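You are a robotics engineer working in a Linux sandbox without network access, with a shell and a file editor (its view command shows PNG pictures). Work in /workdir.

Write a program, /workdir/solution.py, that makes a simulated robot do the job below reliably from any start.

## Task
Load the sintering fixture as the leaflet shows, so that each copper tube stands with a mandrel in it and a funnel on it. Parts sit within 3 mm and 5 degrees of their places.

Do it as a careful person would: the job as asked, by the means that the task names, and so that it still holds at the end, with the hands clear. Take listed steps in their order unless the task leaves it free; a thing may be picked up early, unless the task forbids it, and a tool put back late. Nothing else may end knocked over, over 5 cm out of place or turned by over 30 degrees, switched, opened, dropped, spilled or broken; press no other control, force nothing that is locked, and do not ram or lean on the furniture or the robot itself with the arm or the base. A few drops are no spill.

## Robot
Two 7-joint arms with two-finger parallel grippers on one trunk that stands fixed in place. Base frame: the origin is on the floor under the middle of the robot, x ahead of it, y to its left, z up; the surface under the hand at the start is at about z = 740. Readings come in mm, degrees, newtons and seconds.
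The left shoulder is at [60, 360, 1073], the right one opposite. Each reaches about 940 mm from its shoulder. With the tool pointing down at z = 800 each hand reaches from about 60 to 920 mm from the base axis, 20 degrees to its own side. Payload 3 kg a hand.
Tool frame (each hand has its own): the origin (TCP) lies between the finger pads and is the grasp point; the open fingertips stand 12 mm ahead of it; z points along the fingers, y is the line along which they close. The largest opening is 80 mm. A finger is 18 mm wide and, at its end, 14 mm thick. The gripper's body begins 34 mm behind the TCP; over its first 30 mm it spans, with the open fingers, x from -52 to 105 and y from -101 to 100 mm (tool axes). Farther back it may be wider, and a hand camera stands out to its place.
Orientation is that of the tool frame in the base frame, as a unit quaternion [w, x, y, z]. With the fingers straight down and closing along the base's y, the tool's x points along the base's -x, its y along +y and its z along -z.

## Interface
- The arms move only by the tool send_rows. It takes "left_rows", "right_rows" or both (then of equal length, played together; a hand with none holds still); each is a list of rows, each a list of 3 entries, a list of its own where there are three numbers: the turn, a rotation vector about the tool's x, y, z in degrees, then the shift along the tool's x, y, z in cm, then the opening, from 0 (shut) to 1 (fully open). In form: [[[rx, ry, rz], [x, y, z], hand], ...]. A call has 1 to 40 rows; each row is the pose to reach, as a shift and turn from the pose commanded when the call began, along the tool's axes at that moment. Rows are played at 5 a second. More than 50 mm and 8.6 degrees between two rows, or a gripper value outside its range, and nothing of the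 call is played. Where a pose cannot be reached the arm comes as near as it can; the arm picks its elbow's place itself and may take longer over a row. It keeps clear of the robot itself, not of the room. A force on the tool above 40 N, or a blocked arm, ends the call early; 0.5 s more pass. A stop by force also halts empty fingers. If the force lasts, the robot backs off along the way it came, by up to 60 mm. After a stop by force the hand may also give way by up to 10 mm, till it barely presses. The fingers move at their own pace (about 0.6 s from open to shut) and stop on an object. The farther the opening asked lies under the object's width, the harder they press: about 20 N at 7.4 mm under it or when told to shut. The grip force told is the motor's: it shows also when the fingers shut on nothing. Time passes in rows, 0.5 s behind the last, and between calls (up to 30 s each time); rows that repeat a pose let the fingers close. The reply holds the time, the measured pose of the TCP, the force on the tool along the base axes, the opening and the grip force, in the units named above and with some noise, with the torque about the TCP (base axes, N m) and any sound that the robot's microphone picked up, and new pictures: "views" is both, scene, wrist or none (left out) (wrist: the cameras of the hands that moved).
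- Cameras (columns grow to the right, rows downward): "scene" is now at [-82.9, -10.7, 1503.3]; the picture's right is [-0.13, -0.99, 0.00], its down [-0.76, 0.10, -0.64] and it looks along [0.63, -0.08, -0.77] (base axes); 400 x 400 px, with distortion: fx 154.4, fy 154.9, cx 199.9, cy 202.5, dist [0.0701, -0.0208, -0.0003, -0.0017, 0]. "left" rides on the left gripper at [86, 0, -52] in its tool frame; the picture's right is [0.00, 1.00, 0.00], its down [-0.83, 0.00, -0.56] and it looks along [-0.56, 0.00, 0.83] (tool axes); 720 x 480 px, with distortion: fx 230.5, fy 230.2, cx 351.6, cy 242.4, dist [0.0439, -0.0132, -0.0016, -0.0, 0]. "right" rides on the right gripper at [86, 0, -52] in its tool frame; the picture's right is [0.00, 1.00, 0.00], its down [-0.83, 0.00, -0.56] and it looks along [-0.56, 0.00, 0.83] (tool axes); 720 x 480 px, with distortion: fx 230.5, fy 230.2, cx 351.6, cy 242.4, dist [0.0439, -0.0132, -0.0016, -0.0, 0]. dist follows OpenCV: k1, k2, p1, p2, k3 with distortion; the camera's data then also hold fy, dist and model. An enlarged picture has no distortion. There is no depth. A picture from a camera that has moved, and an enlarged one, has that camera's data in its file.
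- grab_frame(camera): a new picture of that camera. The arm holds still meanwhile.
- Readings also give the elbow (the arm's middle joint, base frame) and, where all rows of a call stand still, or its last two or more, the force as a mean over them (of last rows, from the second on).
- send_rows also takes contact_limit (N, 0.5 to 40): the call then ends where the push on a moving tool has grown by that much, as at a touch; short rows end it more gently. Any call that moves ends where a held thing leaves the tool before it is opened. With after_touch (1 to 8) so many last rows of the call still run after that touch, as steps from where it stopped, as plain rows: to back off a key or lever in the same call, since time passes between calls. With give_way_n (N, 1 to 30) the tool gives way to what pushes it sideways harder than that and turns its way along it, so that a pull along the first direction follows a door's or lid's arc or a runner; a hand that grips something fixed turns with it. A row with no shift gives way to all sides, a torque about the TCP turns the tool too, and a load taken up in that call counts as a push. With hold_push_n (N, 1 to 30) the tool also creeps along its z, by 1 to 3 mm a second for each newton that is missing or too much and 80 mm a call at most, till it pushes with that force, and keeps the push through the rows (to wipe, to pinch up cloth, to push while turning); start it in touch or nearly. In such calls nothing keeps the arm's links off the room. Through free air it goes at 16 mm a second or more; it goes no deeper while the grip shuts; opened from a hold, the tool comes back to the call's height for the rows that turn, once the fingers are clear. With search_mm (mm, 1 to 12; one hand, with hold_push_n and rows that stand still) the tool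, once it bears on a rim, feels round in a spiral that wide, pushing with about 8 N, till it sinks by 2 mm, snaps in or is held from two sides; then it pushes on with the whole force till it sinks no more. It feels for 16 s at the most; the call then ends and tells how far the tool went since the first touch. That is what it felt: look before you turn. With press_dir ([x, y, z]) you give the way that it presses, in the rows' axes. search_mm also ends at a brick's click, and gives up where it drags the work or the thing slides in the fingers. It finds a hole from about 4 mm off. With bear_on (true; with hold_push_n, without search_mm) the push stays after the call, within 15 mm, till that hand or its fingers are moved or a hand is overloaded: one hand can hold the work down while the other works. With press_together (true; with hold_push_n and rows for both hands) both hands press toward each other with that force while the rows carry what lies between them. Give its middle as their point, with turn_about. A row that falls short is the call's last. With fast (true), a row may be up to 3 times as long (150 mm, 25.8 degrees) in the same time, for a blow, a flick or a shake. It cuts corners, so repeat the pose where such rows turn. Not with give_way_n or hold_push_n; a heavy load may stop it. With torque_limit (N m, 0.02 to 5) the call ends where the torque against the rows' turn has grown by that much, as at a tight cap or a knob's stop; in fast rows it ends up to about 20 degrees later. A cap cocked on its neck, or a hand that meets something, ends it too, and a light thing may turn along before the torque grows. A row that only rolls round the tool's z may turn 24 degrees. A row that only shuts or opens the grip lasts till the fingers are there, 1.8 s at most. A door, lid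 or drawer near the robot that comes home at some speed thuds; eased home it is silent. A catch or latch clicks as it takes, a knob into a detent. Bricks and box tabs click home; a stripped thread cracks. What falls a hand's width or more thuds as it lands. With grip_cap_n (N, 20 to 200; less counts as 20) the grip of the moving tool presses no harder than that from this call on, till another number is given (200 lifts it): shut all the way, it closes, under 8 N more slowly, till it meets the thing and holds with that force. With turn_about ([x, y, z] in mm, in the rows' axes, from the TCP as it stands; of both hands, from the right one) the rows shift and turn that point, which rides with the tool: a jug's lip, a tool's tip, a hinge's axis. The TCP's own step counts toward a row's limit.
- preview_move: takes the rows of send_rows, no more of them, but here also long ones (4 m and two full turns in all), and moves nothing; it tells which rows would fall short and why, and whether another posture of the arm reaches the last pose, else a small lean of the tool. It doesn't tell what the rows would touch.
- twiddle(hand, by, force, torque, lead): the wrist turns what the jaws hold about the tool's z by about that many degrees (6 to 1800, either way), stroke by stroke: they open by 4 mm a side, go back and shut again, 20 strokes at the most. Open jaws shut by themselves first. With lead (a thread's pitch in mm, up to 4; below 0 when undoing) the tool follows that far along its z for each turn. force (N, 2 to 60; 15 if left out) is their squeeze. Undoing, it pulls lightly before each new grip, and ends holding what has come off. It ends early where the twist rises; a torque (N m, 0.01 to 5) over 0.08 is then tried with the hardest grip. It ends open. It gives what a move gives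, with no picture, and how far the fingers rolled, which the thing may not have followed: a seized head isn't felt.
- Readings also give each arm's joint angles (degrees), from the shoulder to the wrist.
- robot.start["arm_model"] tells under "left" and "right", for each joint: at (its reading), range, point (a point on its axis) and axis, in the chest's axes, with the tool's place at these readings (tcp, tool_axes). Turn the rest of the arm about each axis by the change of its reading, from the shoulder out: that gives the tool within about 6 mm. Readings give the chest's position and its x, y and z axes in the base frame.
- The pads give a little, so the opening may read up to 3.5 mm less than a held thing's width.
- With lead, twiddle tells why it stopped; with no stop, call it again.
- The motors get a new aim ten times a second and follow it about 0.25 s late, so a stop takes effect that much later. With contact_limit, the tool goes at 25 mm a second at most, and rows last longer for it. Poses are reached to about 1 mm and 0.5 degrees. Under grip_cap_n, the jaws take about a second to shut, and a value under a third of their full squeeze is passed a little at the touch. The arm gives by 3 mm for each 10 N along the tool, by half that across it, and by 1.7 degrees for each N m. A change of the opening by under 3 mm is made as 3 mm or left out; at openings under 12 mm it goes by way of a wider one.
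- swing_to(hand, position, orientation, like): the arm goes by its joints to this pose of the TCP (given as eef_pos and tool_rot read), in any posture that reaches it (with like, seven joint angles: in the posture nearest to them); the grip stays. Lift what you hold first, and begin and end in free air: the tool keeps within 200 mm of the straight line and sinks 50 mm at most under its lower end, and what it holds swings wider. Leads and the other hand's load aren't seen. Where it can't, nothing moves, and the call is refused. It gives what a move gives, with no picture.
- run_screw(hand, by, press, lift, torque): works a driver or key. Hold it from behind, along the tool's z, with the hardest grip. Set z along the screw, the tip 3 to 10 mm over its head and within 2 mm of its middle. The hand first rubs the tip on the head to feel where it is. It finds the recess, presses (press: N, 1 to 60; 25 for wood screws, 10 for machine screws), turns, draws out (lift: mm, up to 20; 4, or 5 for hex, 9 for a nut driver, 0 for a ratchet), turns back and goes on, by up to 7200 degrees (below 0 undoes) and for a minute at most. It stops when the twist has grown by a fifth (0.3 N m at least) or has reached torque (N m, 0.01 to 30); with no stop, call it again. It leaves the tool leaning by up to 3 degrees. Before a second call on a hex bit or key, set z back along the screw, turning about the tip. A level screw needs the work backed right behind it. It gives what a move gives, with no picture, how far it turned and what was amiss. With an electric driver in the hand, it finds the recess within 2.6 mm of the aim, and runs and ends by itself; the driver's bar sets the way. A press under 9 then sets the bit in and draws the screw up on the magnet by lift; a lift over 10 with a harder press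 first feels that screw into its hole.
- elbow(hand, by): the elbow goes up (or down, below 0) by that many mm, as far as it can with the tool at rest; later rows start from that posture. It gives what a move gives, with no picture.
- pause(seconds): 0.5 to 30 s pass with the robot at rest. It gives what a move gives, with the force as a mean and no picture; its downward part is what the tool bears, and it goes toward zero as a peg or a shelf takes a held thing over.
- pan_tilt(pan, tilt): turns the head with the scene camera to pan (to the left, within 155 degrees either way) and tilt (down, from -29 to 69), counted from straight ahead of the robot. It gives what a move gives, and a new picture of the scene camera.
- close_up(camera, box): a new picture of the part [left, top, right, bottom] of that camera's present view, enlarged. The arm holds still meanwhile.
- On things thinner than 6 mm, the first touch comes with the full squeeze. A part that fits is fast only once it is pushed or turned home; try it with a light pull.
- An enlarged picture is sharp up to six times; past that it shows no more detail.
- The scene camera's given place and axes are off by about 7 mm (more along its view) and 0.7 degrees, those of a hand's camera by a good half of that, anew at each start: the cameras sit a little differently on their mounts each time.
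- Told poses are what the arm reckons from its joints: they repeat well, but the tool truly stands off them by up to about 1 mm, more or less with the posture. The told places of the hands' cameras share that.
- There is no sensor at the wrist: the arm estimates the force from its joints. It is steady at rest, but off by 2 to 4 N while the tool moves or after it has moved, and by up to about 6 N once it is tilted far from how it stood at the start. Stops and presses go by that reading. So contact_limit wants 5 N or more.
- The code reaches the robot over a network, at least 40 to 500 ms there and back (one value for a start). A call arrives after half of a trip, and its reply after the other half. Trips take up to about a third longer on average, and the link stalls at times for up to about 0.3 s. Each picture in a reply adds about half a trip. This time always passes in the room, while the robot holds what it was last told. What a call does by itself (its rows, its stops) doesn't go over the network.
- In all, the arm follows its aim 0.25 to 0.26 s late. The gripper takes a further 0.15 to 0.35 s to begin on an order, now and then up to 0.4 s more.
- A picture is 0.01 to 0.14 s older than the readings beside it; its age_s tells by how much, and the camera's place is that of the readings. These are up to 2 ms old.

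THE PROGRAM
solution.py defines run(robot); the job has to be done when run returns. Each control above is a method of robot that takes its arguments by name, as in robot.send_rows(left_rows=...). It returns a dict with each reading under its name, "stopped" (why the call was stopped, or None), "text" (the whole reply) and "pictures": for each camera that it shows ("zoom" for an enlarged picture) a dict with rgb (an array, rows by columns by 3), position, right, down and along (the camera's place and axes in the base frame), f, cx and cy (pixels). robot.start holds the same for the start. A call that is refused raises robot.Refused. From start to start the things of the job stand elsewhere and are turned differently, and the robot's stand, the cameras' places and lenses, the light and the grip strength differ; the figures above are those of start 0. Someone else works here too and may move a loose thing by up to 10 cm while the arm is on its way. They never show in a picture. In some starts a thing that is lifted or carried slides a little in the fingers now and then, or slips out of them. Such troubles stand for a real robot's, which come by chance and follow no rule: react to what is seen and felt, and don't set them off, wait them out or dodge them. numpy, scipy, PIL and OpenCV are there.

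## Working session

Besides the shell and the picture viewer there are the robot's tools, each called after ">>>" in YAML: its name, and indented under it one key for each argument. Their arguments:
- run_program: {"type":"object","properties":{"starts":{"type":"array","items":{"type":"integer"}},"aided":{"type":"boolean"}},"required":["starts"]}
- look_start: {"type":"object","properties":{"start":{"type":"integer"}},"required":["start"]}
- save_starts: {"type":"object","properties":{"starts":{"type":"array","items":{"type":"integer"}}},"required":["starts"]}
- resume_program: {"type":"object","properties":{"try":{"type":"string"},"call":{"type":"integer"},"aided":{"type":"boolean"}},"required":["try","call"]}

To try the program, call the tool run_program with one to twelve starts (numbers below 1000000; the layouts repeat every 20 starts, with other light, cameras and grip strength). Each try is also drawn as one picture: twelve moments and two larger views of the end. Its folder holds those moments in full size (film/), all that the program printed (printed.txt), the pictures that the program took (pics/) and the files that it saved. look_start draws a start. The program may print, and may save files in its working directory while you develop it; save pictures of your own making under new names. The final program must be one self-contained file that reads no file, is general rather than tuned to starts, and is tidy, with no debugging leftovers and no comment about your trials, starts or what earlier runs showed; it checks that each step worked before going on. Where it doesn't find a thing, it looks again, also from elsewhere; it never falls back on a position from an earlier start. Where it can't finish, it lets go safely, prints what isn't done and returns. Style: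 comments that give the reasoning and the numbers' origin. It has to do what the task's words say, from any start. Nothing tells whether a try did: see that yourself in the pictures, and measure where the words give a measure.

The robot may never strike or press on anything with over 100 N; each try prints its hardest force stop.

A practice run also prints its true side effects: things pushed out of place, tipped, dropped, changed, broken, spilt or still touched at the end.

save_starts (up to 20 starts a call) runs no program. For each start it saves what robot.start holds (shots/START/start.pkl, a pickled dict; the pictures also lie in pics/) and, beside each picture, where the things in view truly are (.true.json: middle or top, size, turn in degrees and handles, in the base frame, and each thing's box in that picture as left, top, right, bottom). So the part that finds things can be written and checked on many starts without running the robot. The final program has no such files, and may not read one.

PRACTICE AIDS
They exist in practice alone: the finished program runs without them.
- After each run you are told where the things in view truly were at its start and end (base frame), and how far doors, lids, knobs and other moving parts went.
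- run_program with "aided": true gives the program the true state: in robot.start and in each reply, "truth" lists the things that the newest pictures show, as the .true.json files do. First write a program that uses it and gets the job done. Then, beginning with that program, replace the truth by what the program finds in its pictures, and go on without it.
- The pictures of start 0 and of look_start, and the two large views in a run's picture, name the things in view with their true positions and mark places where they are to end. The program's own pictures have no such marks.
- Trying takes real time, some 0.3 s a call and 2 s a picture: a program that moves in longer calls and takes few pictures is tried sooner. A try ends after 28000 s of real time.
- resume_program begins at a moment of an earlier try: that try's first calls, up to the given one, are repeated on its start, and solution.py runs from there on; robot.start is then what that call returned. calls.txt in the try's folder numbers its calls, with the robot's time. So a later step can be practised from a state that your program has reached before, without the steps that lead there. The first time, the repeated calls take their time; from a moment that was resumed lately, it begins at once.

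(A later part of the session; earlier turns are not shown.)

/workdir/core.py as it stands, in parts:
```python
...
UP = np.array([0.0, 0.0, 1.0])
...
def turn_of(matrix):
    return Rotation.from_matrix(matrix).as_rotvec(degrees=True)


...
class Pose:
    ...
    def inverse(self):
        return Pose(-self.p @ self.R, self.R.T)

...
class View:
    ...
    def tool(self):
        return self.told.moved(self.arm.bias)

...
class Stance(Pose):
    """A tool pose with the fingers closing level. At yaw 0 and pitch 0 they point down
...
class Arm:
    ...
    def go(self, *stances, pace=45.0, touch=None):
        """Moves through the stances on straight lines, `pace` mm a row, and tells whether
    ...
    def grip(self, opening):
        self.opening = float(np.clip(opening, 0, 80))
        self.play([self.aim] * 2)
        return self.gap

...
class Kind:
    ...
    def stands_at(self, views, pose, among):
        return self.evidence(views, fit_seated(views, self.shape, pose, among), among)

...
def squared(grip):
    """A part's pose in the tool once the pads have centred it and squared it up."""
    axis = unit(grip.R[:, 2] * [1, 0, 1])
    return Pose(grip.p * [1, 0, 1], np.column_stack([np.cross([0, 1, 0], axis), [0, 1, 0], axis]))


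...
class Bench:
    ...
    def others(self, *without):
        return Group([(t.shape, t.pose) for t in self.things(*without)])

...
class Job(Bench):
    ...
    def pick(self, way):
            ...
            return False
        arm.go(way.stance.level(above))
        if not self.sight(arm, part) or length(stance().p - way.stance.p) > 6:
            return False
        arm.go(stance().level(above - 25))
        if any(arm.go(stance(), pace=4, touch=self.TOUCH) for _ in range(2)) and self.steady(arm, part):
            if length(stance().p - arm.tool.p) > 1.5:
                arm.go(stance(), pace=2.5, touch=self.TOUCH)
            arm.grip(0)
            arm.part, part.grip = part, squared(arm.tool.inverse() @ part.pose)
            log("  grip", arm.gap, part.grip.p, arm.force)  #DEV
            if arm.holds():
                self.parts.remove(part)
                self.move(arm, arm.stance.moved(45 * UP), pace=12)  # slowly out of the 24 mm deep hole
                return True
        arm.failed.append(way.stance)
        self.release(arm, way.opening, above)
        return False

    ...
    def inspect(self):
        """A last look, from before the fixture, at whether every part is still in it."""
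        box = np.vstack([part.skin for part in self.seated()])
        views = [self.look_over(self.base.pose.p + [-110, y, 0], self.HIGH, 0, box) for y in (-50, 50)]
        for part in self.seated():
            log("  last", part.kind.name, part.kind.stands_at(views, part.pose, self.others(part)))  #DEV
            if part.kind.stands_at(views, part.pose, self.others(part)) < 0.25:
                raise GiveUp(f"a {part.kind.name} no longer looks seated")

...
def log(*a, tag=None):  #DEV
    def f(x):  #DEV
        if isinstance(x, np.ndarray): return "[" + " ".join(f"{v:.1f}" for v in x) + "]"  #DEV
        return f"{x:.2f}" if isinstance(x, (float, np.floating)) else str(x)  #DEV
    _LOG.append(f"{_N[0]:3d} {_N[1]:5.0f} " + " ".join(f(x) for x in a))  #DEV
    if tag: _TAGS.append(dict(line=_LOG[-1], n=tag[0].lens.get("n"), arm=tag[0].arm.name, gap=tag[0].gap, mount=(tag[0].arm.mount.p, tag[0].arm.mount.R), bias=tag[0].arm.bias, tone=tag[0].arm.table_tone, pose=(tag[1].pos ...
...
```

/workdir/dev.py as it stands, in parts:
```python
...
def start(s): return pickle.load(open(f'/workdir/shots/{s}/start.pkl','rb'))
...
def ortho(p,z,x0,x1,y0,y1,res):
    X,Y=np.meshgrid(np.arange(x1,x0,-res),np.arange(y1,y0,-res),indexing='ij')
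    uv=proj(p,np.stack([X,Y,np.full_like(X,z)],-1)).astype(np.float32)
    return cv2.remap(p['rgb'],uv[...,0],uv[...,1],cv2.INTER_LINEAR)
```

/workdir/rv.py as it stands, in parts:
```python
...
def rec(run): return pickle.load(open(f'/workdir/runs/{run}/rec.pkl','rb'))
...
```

View /workdir/v.png

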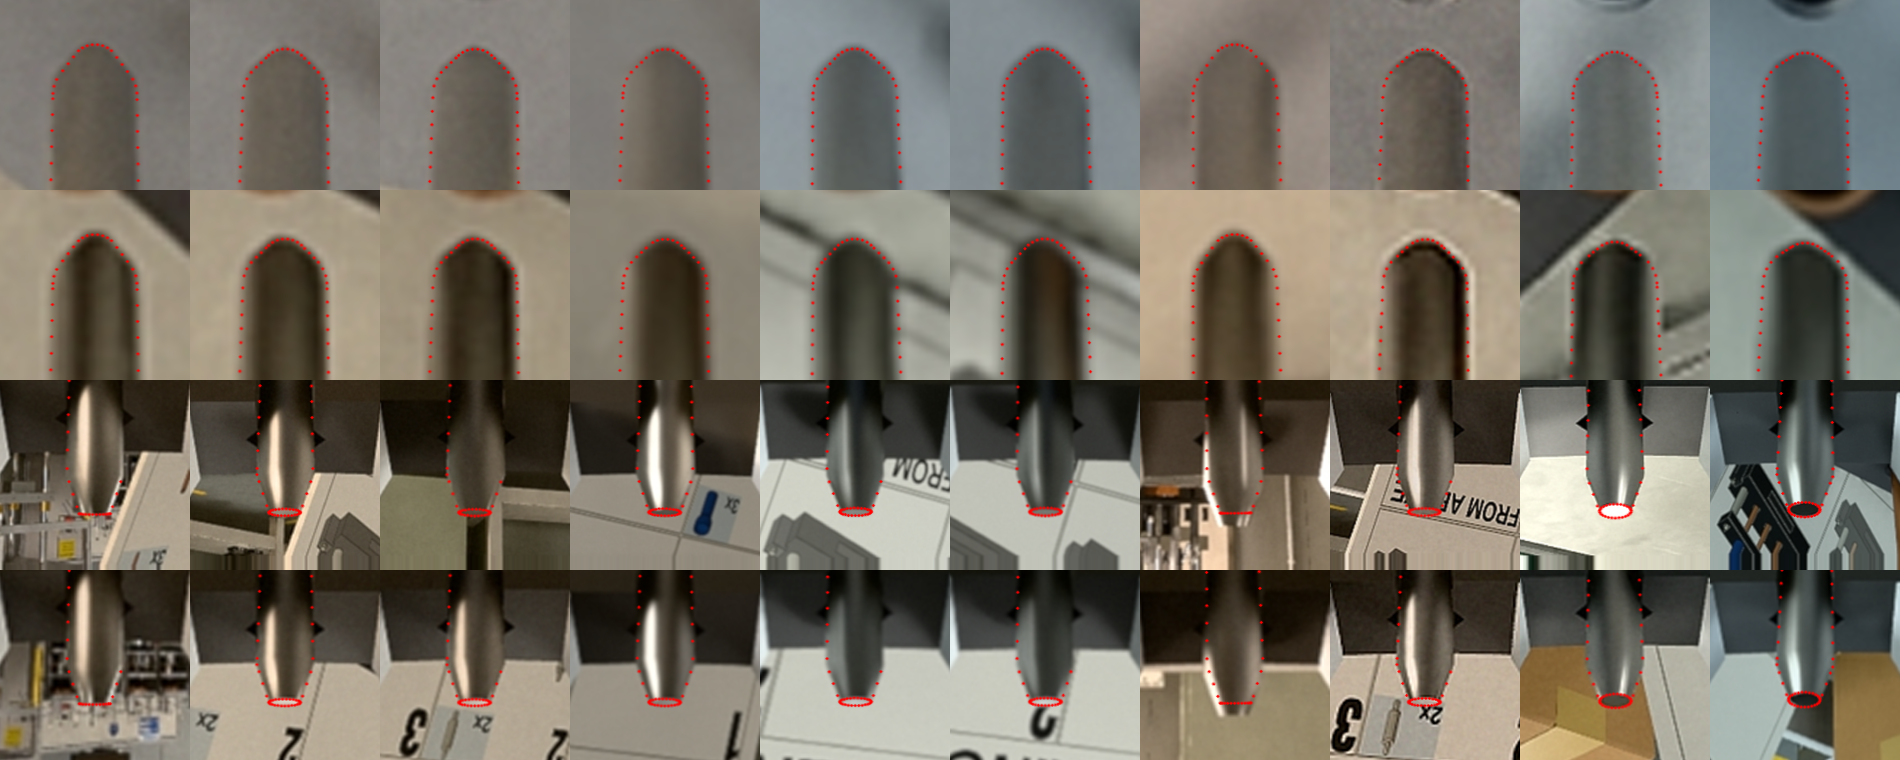

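```bash
cd /workdir; python - <<'E'
def sub(f,a,b):
    s=open(f).read(); assert s.count(a)==1,(f,a,s.count(a)); open(f,'w').write(s.replace(a,b))
sub('src/f_job.py','''            arm.grip(0)
            arm.part, part.grip = part, squared(arm.tool.inverse() @ part.pose)
''','''            off = inject_grip(arm, part)  #DEV
            arm.grip(0)
            arm.part, part.grip = part, squared(arm.tool.inverse() @ part.pose)
            part.grip = off(part.grip)  #DEV
''')
sub('src/f_job.py','''            if part.kind.stands_at(views, part.pose, self.others(part)) < 0.25:''','''            if part.kind is not TUBES and part.kind.stands_at(views, part.pose, self.others(part)) < 0.25:''')
s=open('src/z_dev.py').read()
s+='''MODE = "MODE_NONE"  #DEV
_RNG = np.random.default_rng()  #DEV
def inject_grip(arm, part):  #DEV
    if "SLIDE" not in MODE: return lambda g: g  #DEV
    most = {POSTS: 13, BARS: 5, TUBES: 20, MANDRELS: 21, FUNNELS: 10}[part.kind]  #DEV
    up, swing = _RNG.uniform(0.15, 1) * most, _RNG.choice([0, 0, 1]) * _RNG.uniform(-6, 6)  #DEV
    before = arm.stance  #DEV
    after = Stance(before.p + up * UP, before.heading, before.pitch + swing); arm.go(after, pace=8)  #DEV
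    def off(g):  #DEV
        log("  inject", up, swing, g.p, turn_of(g.R)); return squared(before.inverse() @ after @ g)  #DEV
    return off  #DEV
'''
open('src/z_dev.py','w').write(s)
E
cat > build.sh <<'E'
#!/bin/sh
cd /workdir; cat src/[a-z]_*.py > core.py
if [ "$1" = final ]; then grep -v '#DEV$' core.py | sed -e :a -e '/^\n*$/{$d;N;ba' -e '}' > solution.py; else sed "s/MODE_NONE/$1/" core.py > solution.py; fi
python -c "import ast;ast.parse(open('/workdir/solution.py').read())"
E
sh build.sh SLIDE; grep -n "^MODE" solution.py
```

```text
1622:MODE = "SLIDE"  #DEV
```

>>> run_program:
  starts: [4,6,13,17,19]

```text
start 4: the program ran to its end; ended at 609 s after 290 calls; force stops 0; side effects: none; picture: runs/013_start4/film.png
truly, at the start (base frame, mm): ceramic post middle [503.0, 283.0, 792.0], turned -119.0 degrees; ceramic post middle [482.0, 245.0, 792.0], turned -119.0 degrees; guide bar middle [455.0, 0.0, 746.0], turned 89.0 degrees; swaged tube middle [688.0, 290.0, 801.0], turned -111.0 degrees; swaged tube middle [672.0, 249.0, 801.0], turned -111.0 degrees; swaged tube middle [656.0, 207.0, 801.0], turned -111.0 degrees; steel mandrel middle [662.0, -237.0, 813.0], turned -69.0 degrees; steel mandrel middle [678.0, -278.0, 813.0], turned -69.0 degrees; steel mandrel middle [694.0, -319.0, 813.0], turned -69.0 degrees; powder funnel middle [527.0, 35.0, 765.0], turned -83.0 degrees; powder funnel middle [748.0, -152.0, 765.0], turned -112.0 degrees; powder funnel middle [556.0, -309.0, 765.0], turned 60.0 degrees; post stand middle [493.0, 264.0, 755.0], turned -119.0 degrees; mandrel stand middle [678.0, -278.0, 755.0], turned -69.0 degrees; tube stand middle [672.0, 249.0, 755.0], turned -111.0 degrees
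truly, at the end (base frame, mm): ceramic post middle [660.0, 95.0, 791.0], turned -179.0 degrees; ceramic post middle [660.0, -95.0, 791.0], turned -149.0 degrees; guide bar middle [660.0, 0.0, 819.0], turned 90.0 degrees; swaged tube middle [660.0, -48.0, 803.0], turned -171.0 degrees; swaged tube middle [660.0, 47.0, 803.0], turned -155.0 degrees; swaged tube middle [660.0, 0.0, 803.0], turned -126.0 degrees; steel mandrel middle [660.0, -1.0, 823.0], turned -52.0 degrees; steel mandrel middle [659.0, -49.0, 823.0], turned -22.0 degrees; steel mandrel middle [661.0, 47.0, 824.0], turned 113.0 degrees; powder funnel middle [661.0, 47.0, 850.0], turned -94.0 degrees; powder funnel middle [660.0, -1.0, 850.0], turned -67.0 degrees; powder funnel middle [660.0, -49.0, 850.0], turned 120.0 degrees; post stand middle [493.0, 264.0, 755.0], turned -119.0 degrees
The fixture is loaded.

start 6: the program ran to its end; ended at 602 s after 284 calls; force stops 0; side effects: none; picture: runs/013_start6/film.png
truly, at the start (base frame, mm): ceramic post middle [463.0, 169.0, 792.0], turned -86.0 degrees; ceramic post middle [466.0, 125.0, 792.0], turned -86.0 degrees; guide bar middle [498.0, -24.0, 746.0], turned 36.0 degrees; swaged tube middle [728.0, 242.0, 801.0], turned -86.0 degrees; swaged tube middle [731.0, 198.0, 801.0], turned -86.0 degrees; swaged tube middle [734.0, 155.0, 801.0], turned -86.0 degrees; steel mandrel middle [703.0, -318.0, 813.0], turned -64.0 degrees; steel mandrel middle [722.0, -357.0, 813.0], turned -64.0 degrees; steel mandrel middle [742.0, -397.0, 813.0], turned -64.0 degrees; powder funnel middle [738.0, 40.0, 765.0], turned 111.0 degrees; powder funnel middle [507.0, -149.0, 765.0], turned -18.0 degrees; powder funnel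 middle [627.0, -315.0, 765.0], turned -177.0 degrees; post stand middle [465.0, 147.0, 755.0], turned -86.0 degrees; tube stand middle [731.0, 198.0, 755.0], turned -86.0 degrees; mandrel stand middle [722.0, -357.0, 755.0], turned -64.0 degrees; sintering leaflet middle [925.0, 52.0, 873.0], turned -77.0 degrees
truly, at the end (base frame, mm): ceramic post middle [660.0, -145.0, 791.0], turned -116.0 degrees; ceramic post middle [660.0, 45.0, 791.0], turned -86.0 degrees; guide bar middle [660.0, -50.0, 819.0], turned 90.0 degrees; swaged tube middle [660.0, -98.0, 803.0], turned -86.0 degrees; swaged tube middle [660.0, -2.0, 803.0], turned -102.0 degrees; swaged tube middle [660.0, -50.0, 803.0], turned -87.0 degrees; steel mandrel middle [659.0, -98.0, 824.0], turned -48.0 degrees; steel mandrel middle [661.0, -3.0, 823.0], turned -21.0 degrees; steel mandrel middle [660.0, -51.0, 823.0], turned -34.0 degrees; powder funnel middle [660.0, -2.0, 850.0], turned -129.0 degrees; powder funnel middle [661.0, -98.0, 850.0], turned -3.0 degrees; powder funnel middle [659.0, -49.0, 850.0], turned -117.0 degrees
The fixture is loaded.

start 13: the program ran to its end; ended at 736 s after 391 calls; force stops 0; side effects: sin post0 is still touched; picture: runs/013_start13/film.png
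truly, at the start (base frame, mm): ceramic post middle [558.0, 246.0, 792.0], turned -113.0 degrees; ceramic post middle [541.0, 205.0, 792.0], turned -113.0 degrees; guide bar middle [571.0, 13.0, 746.0], turned -146.0 degrees; swaged tube middle [731.0, 222.0, 801.0], turned -74.0 degrees; swaged tube middle [743.0, 180.0, 801.0], turned -74.0 degrees; swaged tube middle [755.0, 138.0, 801.0], turned -74.0 degrees; steel mandrel middle [735.0, -299.0, 813.0], turned -108.0 degrees; steel mandrel middle [722.0, -341.0, 813.0], turned -108.0 degrees; steel mandrel middle [708.0, -383.0, 813.0], turned -108.0 degrees; powder funnel middle [763.0, -41.0, 765.0], turned -88.0 degrees; powder funnel middle [599.0, -140.0, 765.0], turned -83.0 degrees; powder funnel middle [508.0, -406.0, 765.0], turned -91.0 degrees; post stand middle [549.0, 226.0, 755.0], turned -113.0 degrees; tube stand middle [743.0, 180.0, 755.0], turned -74.0 degrees; mandrel stand middle [722.0, -341.0, 755.0], turned -108.0 degrees
truly, at the end (base frame, mm): ceramic post middle [562.0, 247.0, 793.0], turned -120.0 degrees; ceramic post middle [536.0, 209.0, 793.0], turned -121.0 degrees; guide bar middle [571.0, 13.0, 746.0], turned -146.0 degrees; swaged tube middle [731.0, 222.0, 801.0], turned -74.0 degrees; swaged tube middle [743.0, 180.0, 801.0], turned -74.0 degrees; swaged tube middle [755.0, 138.0, 801.0], turned -74.0 degrees; steel mandrel middle [735.0, -299.0, 813.0], turned -108.0 degrees; steel mandrel middle [722.0, -341.0, 813.0], turned -108.0 degrees; steel mandrel middle [708.0, -383.0, 813.0], turned -108.0 degrees; powder funnel middle [557.0, -92.0, 755.0], turned -146.0 degrees; powder funnel middle [599.0, -140.0, 765.0], turned -83.0 degrees; powder funnel middle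 [508.0, -406.0, 765.0], turned -91.0 degrees; post stand middle [548.0, 228.0, 755.0], turned -123.0 degrees; tube stand middle [743.0, 180.0, 755.0], turned -74.0 degrees
Not finished: a post won't go into its place. Not put in: 2 x post, 1 x guide bar, 3 x tube, 3 x mandrel, 3 x funnel.

start 17: the program ran to its end; ended at 572 s after 286 calls; force stops 0; side effects: none; picture: runs/013_start17/film.png
truly, at the start (base frame, mm): ceramic post middle [616.0, 247.0, 792.0], turned -95.0 degrees; ceramic post middle [612.0, 204.0, 792.0], turned -95.0 degrees; guide bar middle [574.0, 41.0, 746.0], turned -116.0 degrees; swaged tube middle [723.0, 243.0, 801.0], turned -60.0 degrees; swaged tube middle [745.0, 204.0, 801.0], turned -60.0 degrees; swaged tube middle [767.0, 166.0, 801.0], turned -60.0 degrees; steel mandrel middle [681.0, -253.0, 813.0], turned -80.0 degrees; steel mandrel middle [689.0, -296.0, 813.0], turned -80.0 degrees; steel mandrel middle [697.0, -339.0, 813.0], turned -80.0 degrees; powder funnel middle [511.0, -118.0, 765.0], turned 160.0 degrees; powder funnel middle [530.0, -371.0, 765.0], turned 33.0 degrees; powder funnel middle [581.0, -111.0, 765.0], turned -21.0 degrees; mandrel stand middle [689.0, -296.0, 755.0], turned -80.0 degrees; post stand middle [614.0, 226.0, 755.0], turned -95.0 degrees; tube stand middle [745.0, 204.0, 755.0], turned -60.0 degrees; sintering leaflet middle [959.0, 73.0, 873.0], turned -83.0 degrees
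truly, at the end (base frame, mm): ceramic post middle [710.0, 95.0, 791.0], turned -65.0 degrees; ceramic post middle [710.0, -95.0, 791.0], turned -110.0 degrees; guide bar middle [710.0, 0.0, 819.0], turned -90.0 degrees; swaged tube middle [710.0, 48.0, 803.0], turned -75.0 degrees; swaged tube middle [710.0, 0.0, 803.0], turned -76.0 degrees; swaged tube middle [710.0, -48.0, 803.0], turned -60.0 degrees; steel mandrel middle [709.0, -48.0, 823.0], turned -81.0 degrees; steel mandrel middle [710.0, 0.0, 823.0], turned -95.0 degrees; steel mandrel middle [710.0, 47.0, 823.0], turned -95.0 degrees; powder funnel middle [710.0, -1.0, 850.0], turned 160.0 degrees; powder funnel middle [711.0, 47.0, 850.0], turned 94.0 degrees; powder funnel middle [710.0, -48.0, 850.0], turned 9.0 degrees
The fixture is loaded.

start 19: the program ran to its end; ended at 453 s after 249 calls; force stops 0; side effects: none; picture: runs/013_start19/film.png
truly, at the start (base frame, mm): ceramic post middle [608.0, 300.0, 792.0], turned -89.0 degrees; ceramic post middle [609.0, 256.0, 792.0], turned -89.0 degrees; guide bar middle [504.0, -223.0, 746.0], turned -96.0 degrees; swaged tube middle [745.0, 307.0, 801.0], turned -59.0 degrees; swaged tube middle [767.0, 269.0, 801.0], turned -59.0 degrees; swaged tube middle [790.0, 231.0, 801.0], turned -59.0 degrees; steel mandrel middle [743.0, -235.0, 813.0], turned -127.0 degrees; steel mandrel middle [717.0, -270.0, 813.0], turned -127.0 degrees; steel mandrel middle [690.0, -305.0, 813.0], turned -127.0 degrees; powder funnel middle [599.0, 2.0, 765.0], turned 158.0 degrees; powder funnel middle [527.0, 85.0, 765.0], turned -171.0 degrees; powder funnel middle [610.0, -162.0, 765.0], turned -141.0 degrees; mandrel stand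 middle [717.0, -270.0, 755.0], turned -127.0 degrees; post stand middle [609.0, 278.0, 755.0], turned -89.0 degrees; tube stand middle [767.0, 269.0, 755.0], turned -59.0 degrees
truly, at the end (base frame, mm): ceramic post middle [710.0, -95.0, 791.0], turned -73.0 degrees; ceramic post middle [710.0, 95.0, 791.0], turned -89.0 degrees; guide bar middle [710.0, 0.0, 819.0], turned -90.0 degrees; swaged tube middle [710.0, 48.0, 803.0], turned -74.0 degrees; swaged tube middle [710.0, 0.0, 803.0], turned -80.0 degrees; swaged tube middle [710.0, -48.0, 803.0], turned -58.0 degrees; steel mandrel middle [709.0, 48.0, 823.0], turned -127.0 degrees; steel mandrel middle [793.0, -307.0, 744.0], turned 118.0 degrees; steel mandrel middle [710.0, 1.0, 823.0], turned -98.0 degrees; powder funnel middle [599.0, 2.0, 765.0], turned 158.0 degrees; powder funnel middle [527.0, 85.0, 765.0], turned -171.0 degrees; powder funnel middle [610.0, -162.0, 765.0], turned -141.0 degrees
Not finished: the hand can't get at a mandrel. Not put in: 1 x mandrel, 3 x funnel.
```

```bash
cd /workdir; grep -v "stand?\|loose?\|still?\| cal \|found\|DRIFT\| seat \|  stand \|sight" runs/013_start13/log.txt | cut -c1-130 | sed -n 6,62p; echo ======; grep -v "stand?\|still?\| cal \|DRIFT\| seat \|  stand \|sight" runs/013_start19/log.txt | cut -c1-130 | awk '$1>150' | head -48
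```

```text
 40    63 shift funnel 1.45 inf [390.0 80.0 740.0]
 40    63 pick funnel right 1.45 [764.0 -39.7 786.0] 0.00 12.00 48
 47   102   steady [-0.1 0.2 0.3] 0.00 0.83
 49   106   inject 9.03 -0.00 [11.2 0.0 53.2] [-0.0 -168.0 -0.0]
 49   106   grip 33.10 [9.3 0.0 44.4] [0.8 0.5 -0.3]
 50   108  put None 0.64 45.00 12.05
 54   114   hand SLID [-0.6 0.0 -0.0] 0.27 [-0.2 -0.0 -9.2] 0.79
 56   119   down -7.11 [0.6 -0.1 -7.1] [1.3 0.9 -0.2]
 57   121  put None 0.65 75.00 11.96
 61   126   hand  [-0.1 -0.1 0.0] 0.82 [-0.1 -0.1 0.0] 0.82
 63   130   down -7.33 [0.1 0.1 -7.3] [1.2 -0.6 0.0]
 64   132  put None 0.75 105.00 11.97
 68   137   hand  [0.0 0.1 0.0] 0.75 [0.0 0.1 0.0] 0.75
 70   142   down -7.18 [0.5 0.3 -7.2] [-2.2 2.1 -0.8]
 74   154   down -0.21 [0.4 -0.1 -0.2] [0.7 0.3 -0.7]
 76   157 shift funnel 1.49 inf [390.0 80.0 740.0]
 76   157 pick funnel right 1.49 [763.1 -39.7 786.5] 0.00 12.00 48
 83   167   steady [-0.2 0.1 0.4] 0.00 0.81
 85   171   inject 9.69 3.03 [14.7 -0.0 52.9] [-0.0 -164.8 -0.0]
 85   171   grip 33.10 [9.9 0.0 44.2] [0.2 -0.4 -0.1]
 86   173  put None 0.67 15.00 12.14
 90   179   hand SLID [0.4 0.0 0.2] 0.29 [-2.7 -0.1 -9.8] 0.79
 92   184   down -6.58 [-0.3 -0.1 -6.6] [-0.7 -1.6 -0.4]
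 93   186  put None 0.94 -15.00 15.21
 97   190   hand  [-0.0 -0.0 0.1] 0.74 [-0.0 0.0 0.1] 0.74
 99   195   down -7.35 [0.5 -0.2 -7.3] [-0.8 -0.6 -0.1]
100   197  put None 1.28 135.00 15.13
104   205   hand  [-0.1 -0.0 0.0] 0.80 [-0.0 -0.0 -0.0] 0.80
106   210   down -6.87 [0.4 -0.1 -6.9] [-0.1 0.7 -2.4]
110   222   down -0.65 [0.3 0.2 -0.6] [0.4 0.5 -0.1]
112   226 shift funnel 2.16 inf [390.0 80.0 740.0]
112   226 pick funnel right 2.16 [762.1 -39.8 786.8] 0.00 12.00 48
119   236   steady [-0.0 0.2 0.4] 0.00 0.80
121   239   inject 6.16 -0.00 [10.6 0.0 50.5] [-0.0 -168.1 -0.0]
121   239   grip 33.40 [9.3 0.0 44.4] [-1.5 1.6 -2.4]
122   241  put None 1.28 165.00 11.93
126   250   hand SLID [0.1 0.2 -0.3] 0.28 [-0.1 0.2 -6.3] 0.78
128   254   down -6.60 [0.8 0.5 -6.6] [0.5 0.6 -2.1]
129   256  put None 1.04 195.00 11.84
133   261   hand  [-0.6 -0.1 0.2] 0.78 [-0.6 -0.1 0.2] 0.78
135   266   down -6.23 [0.3 -0.2 -6.2] [-1.3 0.8 -1.2]
136   268  put None 1.55 225.00 11.99
140   272   hand  [0.6 -0.0 -0.2] 0.79 [0.6 -0.0 -0.2] 0.80
142   277   down -6.87 [0.2 0.1 -6.9] [-0.5 -1.0 0.0]
146   292   down 0.32 [0.9 0.4 0.3] [0.1 0.1 0.1]
148   295 shift funnel 2.50 inf [390.0 80.0 740.0]
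148   295 pick funnel right 2.50 [762.5 -39.1 786.7] 0.00 12.00 48
155   306   steady [-0.0 -0.0 0.1] 0.00 0.82
157   310   inject 7.54 0.00 [11.2 0.0 52.2] [-0.0 -168.0 -0.0]
157   310   grip 33.10 [9.7 0.0 44.9] [-0.7 -0.3 -1.4]
158   311  put None 1.64 45.00 12.05
162   318   hand SLID [0.3 0.3 0.0] 0.25 [0.2 0.4 -7.4] 0.80
164   322   down -6.45 [-0.1 -0.4 -6.4] [0.6 -0.5 -0.6]
165   324  put None 1.65 75.00 11.99
169   329   hand  [-0.1 -0.0 0.0] 0.81 [-0.1 -0.1 0.0] 0.81
171   334   down -6.95 [0.1 -0.1 -6.9] [-0.2 0.0 -0.1]
172   336  put None 1.75 105.00 12.02
======
151   254   hand SLID [-1.0 0.0 1.0] 0.28 [-7.7 0.2 -19.1] 0.76
153   264   down -0.56 [1.2 -0.2 -0.6] [-0.5 1.7 0.1]
156   266   check [0.0 -0.1 -0.1] 0.09 0.88 0.88
156   266 pick mandrel right 2.05 [743.9 -234.8 865.8] 30.00 12.00 21
164   286   steady [0.5 0.2 0.3] 0.07 0.75
166   289   inject 17.15 0.00 [27.8 -0.0 134.3] [-0.0 -168.1 -0.0]
166   289   grip 5.90 [24.2 -0.0 117.5] [-0.1 0.5 0.6]
167   291  put 48.00 1.46 30.00 11.94
171   296   hand SLID [2.1 0.3 1.0] 0.51 [0.2 0.0 -17.4] 0.65
171   296   tube top [0.0 0.8 -0.0] 0.50
174   309   down 0.52 [0.4 0.6 0.5] [0.0 0.2 1.5]
177   312   check [-0.7 0.4 0.5] 0.45 0.82 0.82
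177   312 pick mandrel right 1.93 [717.2 -269.5 866.6] 30.00 12.00 21
184   322   steady [-0.1 -0.1 0.2] 0.07 0.75
186   325   inject 9.09 0.00 [27.4 -0.0 126.4] [-0.0 -167.9 -0.0]
186   325   grip 6.10 [25.5 -0.0 117.5] [0.8 -0.1 1.4]
187   327  put 0.00 1.33 30.00 12.07
191   332   hand SLID [2.1 0.3 0.9] 0.48 [10.7 0.4 -25.8] 0.69
191   332   tube top [-0.1 0.3 -0.0] 0.53
193   340   down 51.96 [0.3 -0.3 52.0] [0.2 0.2 1.2]
194   342   down 51.76 [0.4 -0.3 51.8] [0.2 0.0 1.0]
195   344  put 0.00 0.78 0.00 7.22
199   348   hand  [-2.6 -0.2 0.3] 0.70 [-2.2 -0.2 -0.7] 0.69
199   348   tube top [1.0 0.4 -0.0] 0.57
201   357   down 52.07 [-0.0 0.4 52.1] [1.6 0.9 -0.2]
202   358   down 51.87 [-0.1 0.5 51.9] [1.7 1.3 -0.7]
203   361  put 0.00 0.83 60.00 8.08
207   366   hand  [-2.2 0.3 0.2] 0.57 [7.7 0.8 -20.2] 0.60
207   366   tube top [1.2 -0.1 -0.0] 0.55
209   374   down 52.34 [0.5 -0.2 52.3] [-0.2 0.2 1.0]
210   375   down 52.14 [0.4 -0.4 52.1] [0.0 0.3 1.4]
214   386   down 6.85 [0.1 0.4 6.8] [0.9 0.0 1.3]
215   387   down 6.85 [-0.3 0.3 6.8] [1.6 -0.2 1.2]
217   390 pick mandrel right 1.96 [690.3 -304.5 866.7] 0.00 12.00 21
224   399   steady [1.1 0.2 0.1] 0.32 0.78
227   403   inject 15.94 -0.00 [28.9 -0.0 132.9] [-0.0 -167.8 -0.0]
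227   403   grip 6.10 [25.6 -0.0 117.3] [0.8 1.0 0.6]
228   404  put 0.00 1.45 30.00 12.25
232   410   hand SLID [1.9 0.0 0.7] 0.49 [-0.2 -0.2 -16.4] 0.61
232   410   tube top [0.4 1.7 -0.0] 0.48
235   423   down -0.53 [1.0 0.5 -0.5] [-0.1 1.9 1.1]
238   426   check [-0.4 0.3 0.8] 0.24 0.82 0.82
238   426 pick mandrel right 0.94 [717.3 -269.6 866.6] 15.00 0.00 21
248   438 stand mandrel 0.96 [717.0 -269.6 740.2] 0
248   438   loose? mandrel [509.8 99.3 743.6] 90.72 95.55 0.30 0.30
248   438   loose? mandrel [509.8 99.3 743.6] 89.28 -84.49 0.30 0.30
248   438   loose? mandrel [991.2 -519.7 743.3] 90.42 85.68 0.43 0.19
248   438   loose? mandrel [991.2 -519.7 743.3] 89.58 -94.32 0.43 0.19
```

```bash
cd /workdir; cat > t16.py <<'E'
import dev,cv2,numpy as np
B={0:(610,-50),1:(710,50),2:(660,-150),3:(660,-50),5:(710,-100),10:(560,50),13:(710,-50),15:(760,-50)}
ims=[]
for s,(bx,by) in B.items():
    P=dev.start(s)['pictures']; 
    L,R=[dev.ortho(P[c],740,bx-450,bx+450,by-900,by+900,4) for c in('left','right')]
    im=np.hstack([L[:,:225],R[:,225:]])[:,:,::-1].copy()
    for d in(-200,-300,280): cv2.line(im,(0,int((450-d)/4)),(450,int((450-d)/4)),(0,0,255),1)
    for d in(-500,500): cv2.line(im,(int((900-d)/4),0),(int((900-d)/4),225),(0,0,255),1)
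    cv2.putText(im,str(s),(3,14),0,.5,(0,255,255)); ims.append(im)
cv2.imwrite('v.png',np.vstack([np.hstack(ims[:4]),np.hstack(ims[4:])]))
E
python t16.py;  grep -v "stand?\|loose?\|still?\| cal \|DRIFT\| seat \|  stand \|sight" runs/013_start13/log.txt | cut -c1-130 | awk '$1>182' | head -40;  tail -5 runs/013_start13/log.txt
```

```text
184   360 shift funnel 2.57 inf [390.0 80.0 740.0]
184   360 pick funnel right 2.57 [762.1 -39.2 786.4] 0.00 12.00 48
191   371   steady [-0.0 0.3 0.3] 0.00 0.83
193   374   inject 7.21 3.90 [14.6 0.0 50.7] [-0.0 -164.1 -0.0]
193   374   grip 33.40 [9.6 0.0 44.6] [1.3 2.0 -0.4]
194   376  put None 1.66 15.00 11.97
198   383   hand SLID [-0.1 0.1 -0.1] 0.26 [-3.2 0.1 -7.1] 0.80
200   387   down -7.08 [-0.0 0.3 -7.1] [2.2 0.1 -2.0]
201   389  put None 1.96 -15.00 15.90
205   394   hand  [0.0 -0.0 0.0] 0.75 [0.0 -0.0 0.0] 0.75
207   398   down -6.39 [-0.1 0.0 -6.4] [-1.3 -0.4 -0.1]
208   400  put None 2.31 135.00 15.79
212   408   hand  [-0.1 0.0 0.0] 0.81 [-0.1 0.0 0.0] 0.81
214   413   down -6.94 [-0.1 -0.2 -6.9] [2.6 -0.4 -0.9]
218   426   down 0.06 [0.2 0.7 0.1] [-0.1 2.3 0.0]
220   429 shift funnel 2.77 inf [390.0 80.0 740.0]
220   429 pick funnel left 2.77 [762.0 -38.9 786.6] 0.00 24.00 48
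228   447   steady [0.1 0.2 0.5] 0.00 0.69
230   451   inject 7.10 0.00 [21.2 0.0 48.1] [-0.0 -156.0 -0.0]
230   451   grip 33.40 [18.4 0.0 41.6] [0.9 -0.3 0.2]
231   453  put None 1.12 -30.00 24.01
235   460   hand SLID [1.5 -0.4 -0.2] 0.29 [-0.5 -0.4 -7.4] 0.66
237   464   down -7.23 [-0.0 -0.1 -7.2] [0.9 -0.9 0.1]
238   466  put None 1.15 -60.00 24.13
242   471   hand  [0.5 0.3 -0.3] 0.65 [0.5 0.3 -0.3] 0.65
244   475   down -7.50 [-0.5 -0.3 -7.5] [1.5 -0.5 0.2]
245   477  put None 1.25 -90.00 24.16
249   482   hand  [0.0 0.1 0.0] 0.70 [-0.1 0.1 0.1] 0.70
251   487   down -7.02 [-0.0 -0.3 -7.0] [1.7 -1.2 1.4]
257   498   down 51.54 [-169.1 49.6 51.5] [1.3 -0.1 0.5]
259   501   down 44.74 [-158.9 46.6 44.7] [1.2 -1.5 -0.1]
261   504   down 39.64 [-150.6 44.3 39.6] [2.0 -0.1 0.7]
263   507 pick post left 0.36 [557.3 245.7 809.0] 30.00 0.00 32
273   516 stand post 0.60 [836.0 -604.9 740.3] 1
281   529 stand post 0.53 [843.0 -624.7 740.5] 1
281   529 found post [829.8 165.5 748.3] 87.98 0.47
281   529 pick post right 2.57 [839.8 -602.9 809.5] -15.00 24.00 32
290   554 stand post 0.64 [988.2 -538.8 740.0] 0
298   576 stand post 0.57 [986.0 -501.6 740.0] 0
311   609 stand post 1.06 [549.7 226.2 739.8] 2
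389   734 DRIFT left [-1.6 24.2 -97.0] [-6.4 -6.2 -46.7]
390   734   still? [742.2 181.3 740.0] 0.62 0.84 0.57
390   734   still? [547.7 222.8 741.0] 0.81 1.33 0.22
390   734   still? [570.6 13.5 739.7] 0.71 0.77 0.58
391   736 DRIFT left [196.4 -273.1 -256.5] [1.3 -9.0 57.9]
```

View /workdir/v.png

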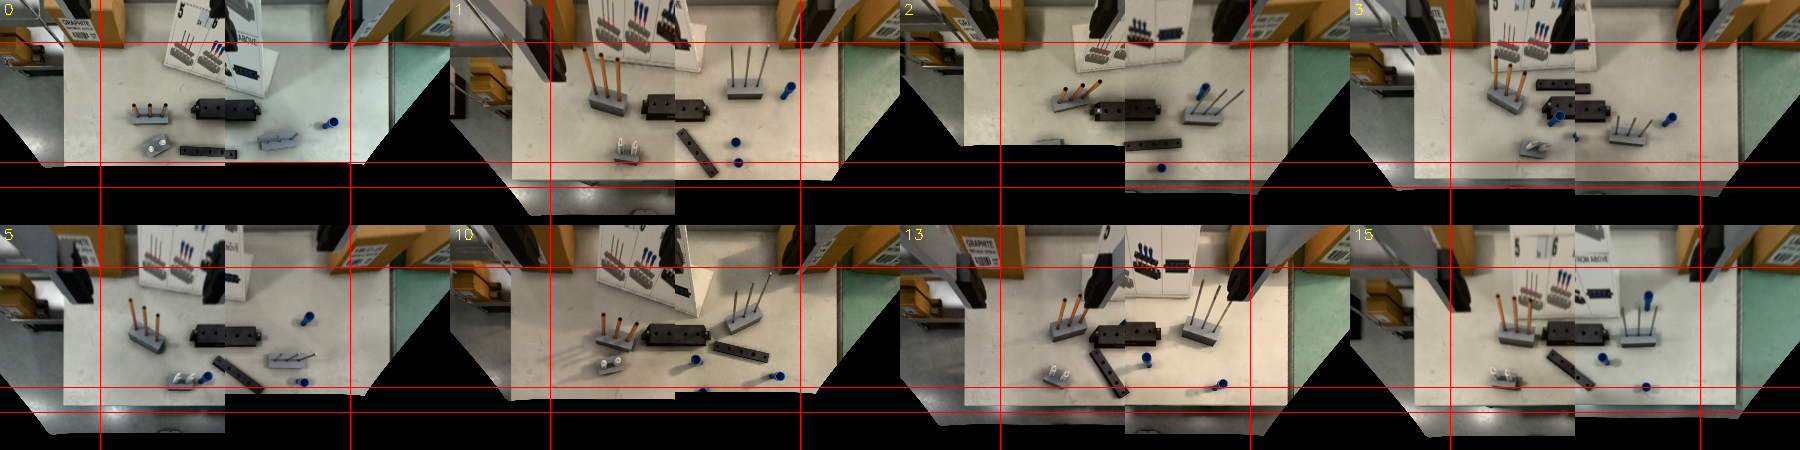

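```bash
cd /workdir; python rv.py 013_start13 c 230 270 | cut -c1-200; python - <<'E'
import rv
C=rv.rec('013_start13')[1]
for i in (253,254): print(C[i-1][2]['text'][:700]); print()
m=rv.rec('013_start13')[0]['arm_model']['left']
print(m if len(str(m))<1500 else str(m)[:1500])
E
```

```text
230 left 2 [0. 0. 0.] None [762.8, -40.2, 793.1] [0.9, -0.3, 0.2] 33.4 [22.0, 62.1, 12.1, 69.6, -40.5, 32.9, 57.1] 
231 left 5 [-1.8  0.  -4.1] None [763.1, -39.8, 838.3] [1.2, -1.7, 0.8] 33.4 [20.0, 57.1, 15.0, 72.3, -41.0, 35.9, 56.4] 
232 left 15 [ 34.   12.  -15.4] None [389.5, 79.6, 840.2] [1.4, -2.2, 0.3] 33.4 [23.7, 12.3, 6.3, 144.3, -116.8, 1.5, 116.2] 
234 left 5 [1.  0.  2.3] None [390.6, 80.3, 815.1] [1.4, -1.1, 0.7] 33.4 [5.9, 18.0, 24.2, 143.2, -122.1, 7.6, 118.6] 
236 left 3 [0.6 0.  1.4] None [391.2, 79.8, 799.6] [2.9, 0.5, 0.2] 33.4 [-0.5, 22.1, 30.5, 142.6, -124.1, 11.4, 118.5] 
237 left 7 [ 0.6 -0.   1.3] 7.0 [390.7, 79.9, 785.4] [0.9, -0.9, 0.1] 33.4 [-11.3, 27.9, 40.3, 143.1, -124.1, 17.5, 114.1] 
238 left 6 [-1.5  0.  -3.4] None [390.7, 79.6, 823.1] [2.0, -1.9, -1.6] 33.4 [-15.8, 20.6, 44.6, 145.9, -115.0, 13.0, 106.5] 
239 left 7 [-1.  -0.  -2.3] None [390.8, 79.3, 847.8] [2.9, -2.7, 0.7] 33.4 [-11.7, 18.8, 34.3, 143.4, -113.4, -5.5, 73.8] 
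241 left 5 [ 1.  -0.   2.3] None [390.5, 79.9, 822.9] [1.5, -1.3, -0.2] 33.4 [-18.2, 26.0, 40.9, 141.7, -121.3, 0.5, 78.4] 
243 left 3 [ 1.  -0.   2.1] None [390.3, 79.8, 800.2] [1.8, -0.9, -1.4] 33.4 [-20.2, 31.9, 42.7, 140.5, -125.8, 4.9, 79.9] 
244 left 7 [ 0.6 -0.   1.3] 7.0 [389.6, 79.5, 785.5] [1.5, -0.5, 0.2] 33.4 [-20.9, 35.4, 43.1, 139.8, -128.2, 7.4, 80.5] 
245 left 6 [-1.5  0.  -3.4] None [390.1, 80.1, 823.3] [1.6, -1.5, -0.8] 33.4 [-19.1, 26.2, 41.8, 142.1, -120.3, 0.9, 77.1] 
246 left 7 [-1.   0.  -2.3] None [390.1, 79.9, 848.0] [1.1, 0.8, 1.0] 33.4 [17.1, 22.8, 4.4, 131.8, -127.2, -25.9, 62.6] 
248 left 5 [1.  0.  2.3] None [389.8, 79.9, 822.9] [2.7, -0.5, -0.1] 33.4 [11.9, 26.5, 8.7, 132.7, -122.3, -22.6, 55.0] 
250 left 3 [ 0.9 -0.   2.1] None [389.8, 79.6, 800.4] [1.6, -0.9, -0.6] 33.4 [7.3, 30.2, 12.6, 133.0, -118.9, -19.2, 49.1] 
251 left 7 [0.6 0.  1.3] 7.0 [390.1, 79.5, 785.8] [1.7, -1.2, 1.4] 33.4 [3.7, 33.0, 15.7, 133.0, -117.3, -16.7, 45.6] 
252 left 6 [-1.5  0.  -3.4] None [390.3, 79.5, 822.9] [1.8, -0.7, -0.7] 33.4 [15.0, 26.6, 5.7, 132.0, -122.5, -23.8, 56.2] 
253 left 16 [-12.   37.2   2.5] None [570.3, 22.6, 859.7] [1.3, 0.5, -0.9] 33.4 [47.8, 40.8, -28.5, 97.0, -126.5, -31.8, 119.7] 
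254 left 8 [-14.7   9.6  10.5] None [575.2, 20.9, 858.5] [0.4, -0.1, -1.3] 33.4 [49.6, 42.3, -31.2, 96.0, -124.3, -32.9, 119.8] 
255 left 40 [-6.1  4.3  6.6] 7.0 [584.3, 18.7, 853.3] [-0.2, -1.5, 1.2] 33.4 [51.5, 44.3, -34.1, 95.4, -120.2, -32.6, 119.8] 
256 left 40 [-7.1  0.9  7. ] 7.0 [591.0, 14.9, 848.1] [1.1, -1.1, 0.9] 33.4 [52.6, 45.5, -35.6, 95.2, -116.9, -31.8, 119.4] 
257 left 5 [-0.7 -0.3  0.7] 7.0 [593.4, 9.8, 845.1] [1.3, -0.1, 0.5] 33.4 [55.4, 47.5, -39.1, 95.0, -112.7, -32.8, 119.3] 
258 left 40 [-6.3  3.6  6.7] 7.0 [599.5, 9.4, 841.8] [1.3, -2.2, 1.1] 33.4 [54.6, 48.1, -38.6, 94.5, -111.5, -32.0, 119.0] 
259 left 36 [-6.2  0.3  6. ] 7.0 [603.6, 6.8, 838.3] [1.2, -1.5, -0.1] 33.4 [56.0, 49.2, -40.3, 94.5, -108.7, -31.7, 119.0] 
260 left 40 [-6.4  3.2  6.8] 7.0 [608.4, 6.1, 835.3] [1.2, -1.5, -1.3] 33.4 [56.7, 50.6, -41.8, 94.0, -106.2, -32.3, 118.9] 
261 left 31 [-5.4 -0.1  5.1] 7.0 [611.9, 4.5, 833.2] [2.0, -0.1, 0.7] 33.4 [57.9, 51.9, -43.5, 93.6, -104.3, -32.6, 119.2] 
262 left 2 [0. 0. 0.] None [611.9, 4.5, 833.2] [1.9, 0.0, 1.1] 48.3 [57.9, 51.9, -43.5, 93.6, -104.3, -32.6, 119.2] 
263 left 9 [-12.9   4.8   7.5] None [614.3, 3.9, 832.5] [2.0, -1.4, 1.0] 48.3 [57.9, 52.1, -43.5, 93.5, -103.9, -32.2, 119.6] 
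264 left 15 [ 10.9  17.  -17.4] None [616.2, 4.2, 833.7] [1.7, -1.5, 0.6] 32.4 [58.8, 52.4, -44.7, 94.0, -102.1, -32.2, 118.8] 
266 left 10 [ 13.4  17.1 -12.8] None [612.5, 14.5, 834.6] [2.3, -2.1, 1.7] 32.4 [59.4, 51.8, -45.8, 96.0, -101.4, -32.8, 119.6] 
268 left 21 [  9.6  10.8 -16.5] None [608.9, 24.5, 837.1] [1.0, -0.9, 0.6] 32.4 [59.9, 50.7, -46.6, 98.5, -100.6, -32.7, 119.6] 
270 left 13 [  3.9  19.5 -13.4] None [604.4, 35.0, 841.5] [1.9, -0.9, 1.9] 32.4 [58.5, 48.7, -45.5, 99.9, -102.8, -32.9, 118.2] 
clock: 491.3
left_eef_pos: [570.3, 22.6, 859.7]
left_tool_rot: [0.197, 0.385, 0.898, -0.084]
left_wrist_force: [1.3, 0.5, -0.9]
left_ft_torque: [0.02, 0.11, 0.05]
left_finger_gap: 33.4
left_finger_force: 21.2
left_joint angles: [47.8, 40.8, -28.5, 97.0, -126.5, -31.8, 119.7]
left_elbow: [265.2, 193.0, 1265.1]
left hand out of reach, approached as far as the arm can: row 8 (row 8: joint 6, 7 at its end (1 is at the shoulder); short by 6.0 mm and 1.0 degrees)
right_eef_pos: [339.2, -500.1, 1089.2]
right_tool_rot: [0.0, 0.0, 1.0, 0.0]
right_wrist_force: [-0.7, 0.2, -0.5]
right_ft_torque: [0.19, -0.03, -0.18]
right_finger_gap: 48.3
right_finger_force: 0.0
right_joint angles: [-14.2, -45.5, -10.9

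clock: 492.4
left_eef_pos: [575.2, 20.9, 858.5]
left_tool_rot: [0.197, 0.377, 0.902, -0.081]
left_wrist_force: [0.4, -0.1, -1.3]
left_ft_torque: [0.0, 0.18, 0.12]
left_finger_gap: 33.4
left_finger_force: 22.3
left_joint angles: [49.6, 42.3, -31.2, 96.0, -124.3, -32.9, 119.8]
left_elbow: [264.0, 185.9, 1259.1]
left hand out of reach, approached as far as the arm can: row 1 (row 1: joint 6, 7 at its end (1 is at the shoulder); short by 29.0 mm and 7.0 degrees)
right_eef_pos: [339.4, -500.0, 1089.0]
right_tool_rot: [-0.001, 0.0, 1.0, 0.0]
right_wrist_force: [-1.2, 0.8, -0.8]
right_ft_torque: [0.09, -0.04, -0.07]
right_finger_gap: 48.3
right_finger_force: 0.1
right_joint angles: [-14.1, -45.5, -

{'at': [2.59, -11.97, 4.72, 137.29, 1.28, 54.65, 6.49], 'range': [[-164.0, 164.0], [-99.0, 99.0], [-164.0, 164.0], [6.0, 174.0], [-164.0, 164.0], [-33.0, 179.0], [-209.0, 119.0]], 'point': [[60.0, 360.0, 0.0], [60.0, 360.0, 0.0], [-5.5, 363.0, 309.1], [74.6, 352.5, 326.2], [433.0, 309.9, 171.3], [433.0, 309.9, 171.3], [520.4, 299.8, 64.3]], 'axis': [[0.0, 0.0, -1.0], [0.0452, 0.999, 0.0], [0.2071, -0.0094, -0.9783], [0.1255, 0.992, 0.0171], [-0.8103, 0.0926, 0.5786], [0.1127, 0.9936, -0.0012], [0.0002, 0.0011, 1.0]], 'slides': [False, False, False, False, False, False, False], 'tcp': [520.4, 299.7, -35.7], 'tool_axes': [[-1.0, -0.0003, 0.0002], [-0.0003, 1.0, -0.0011], [-0.0002, -0.0011, -1.0]]}
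```

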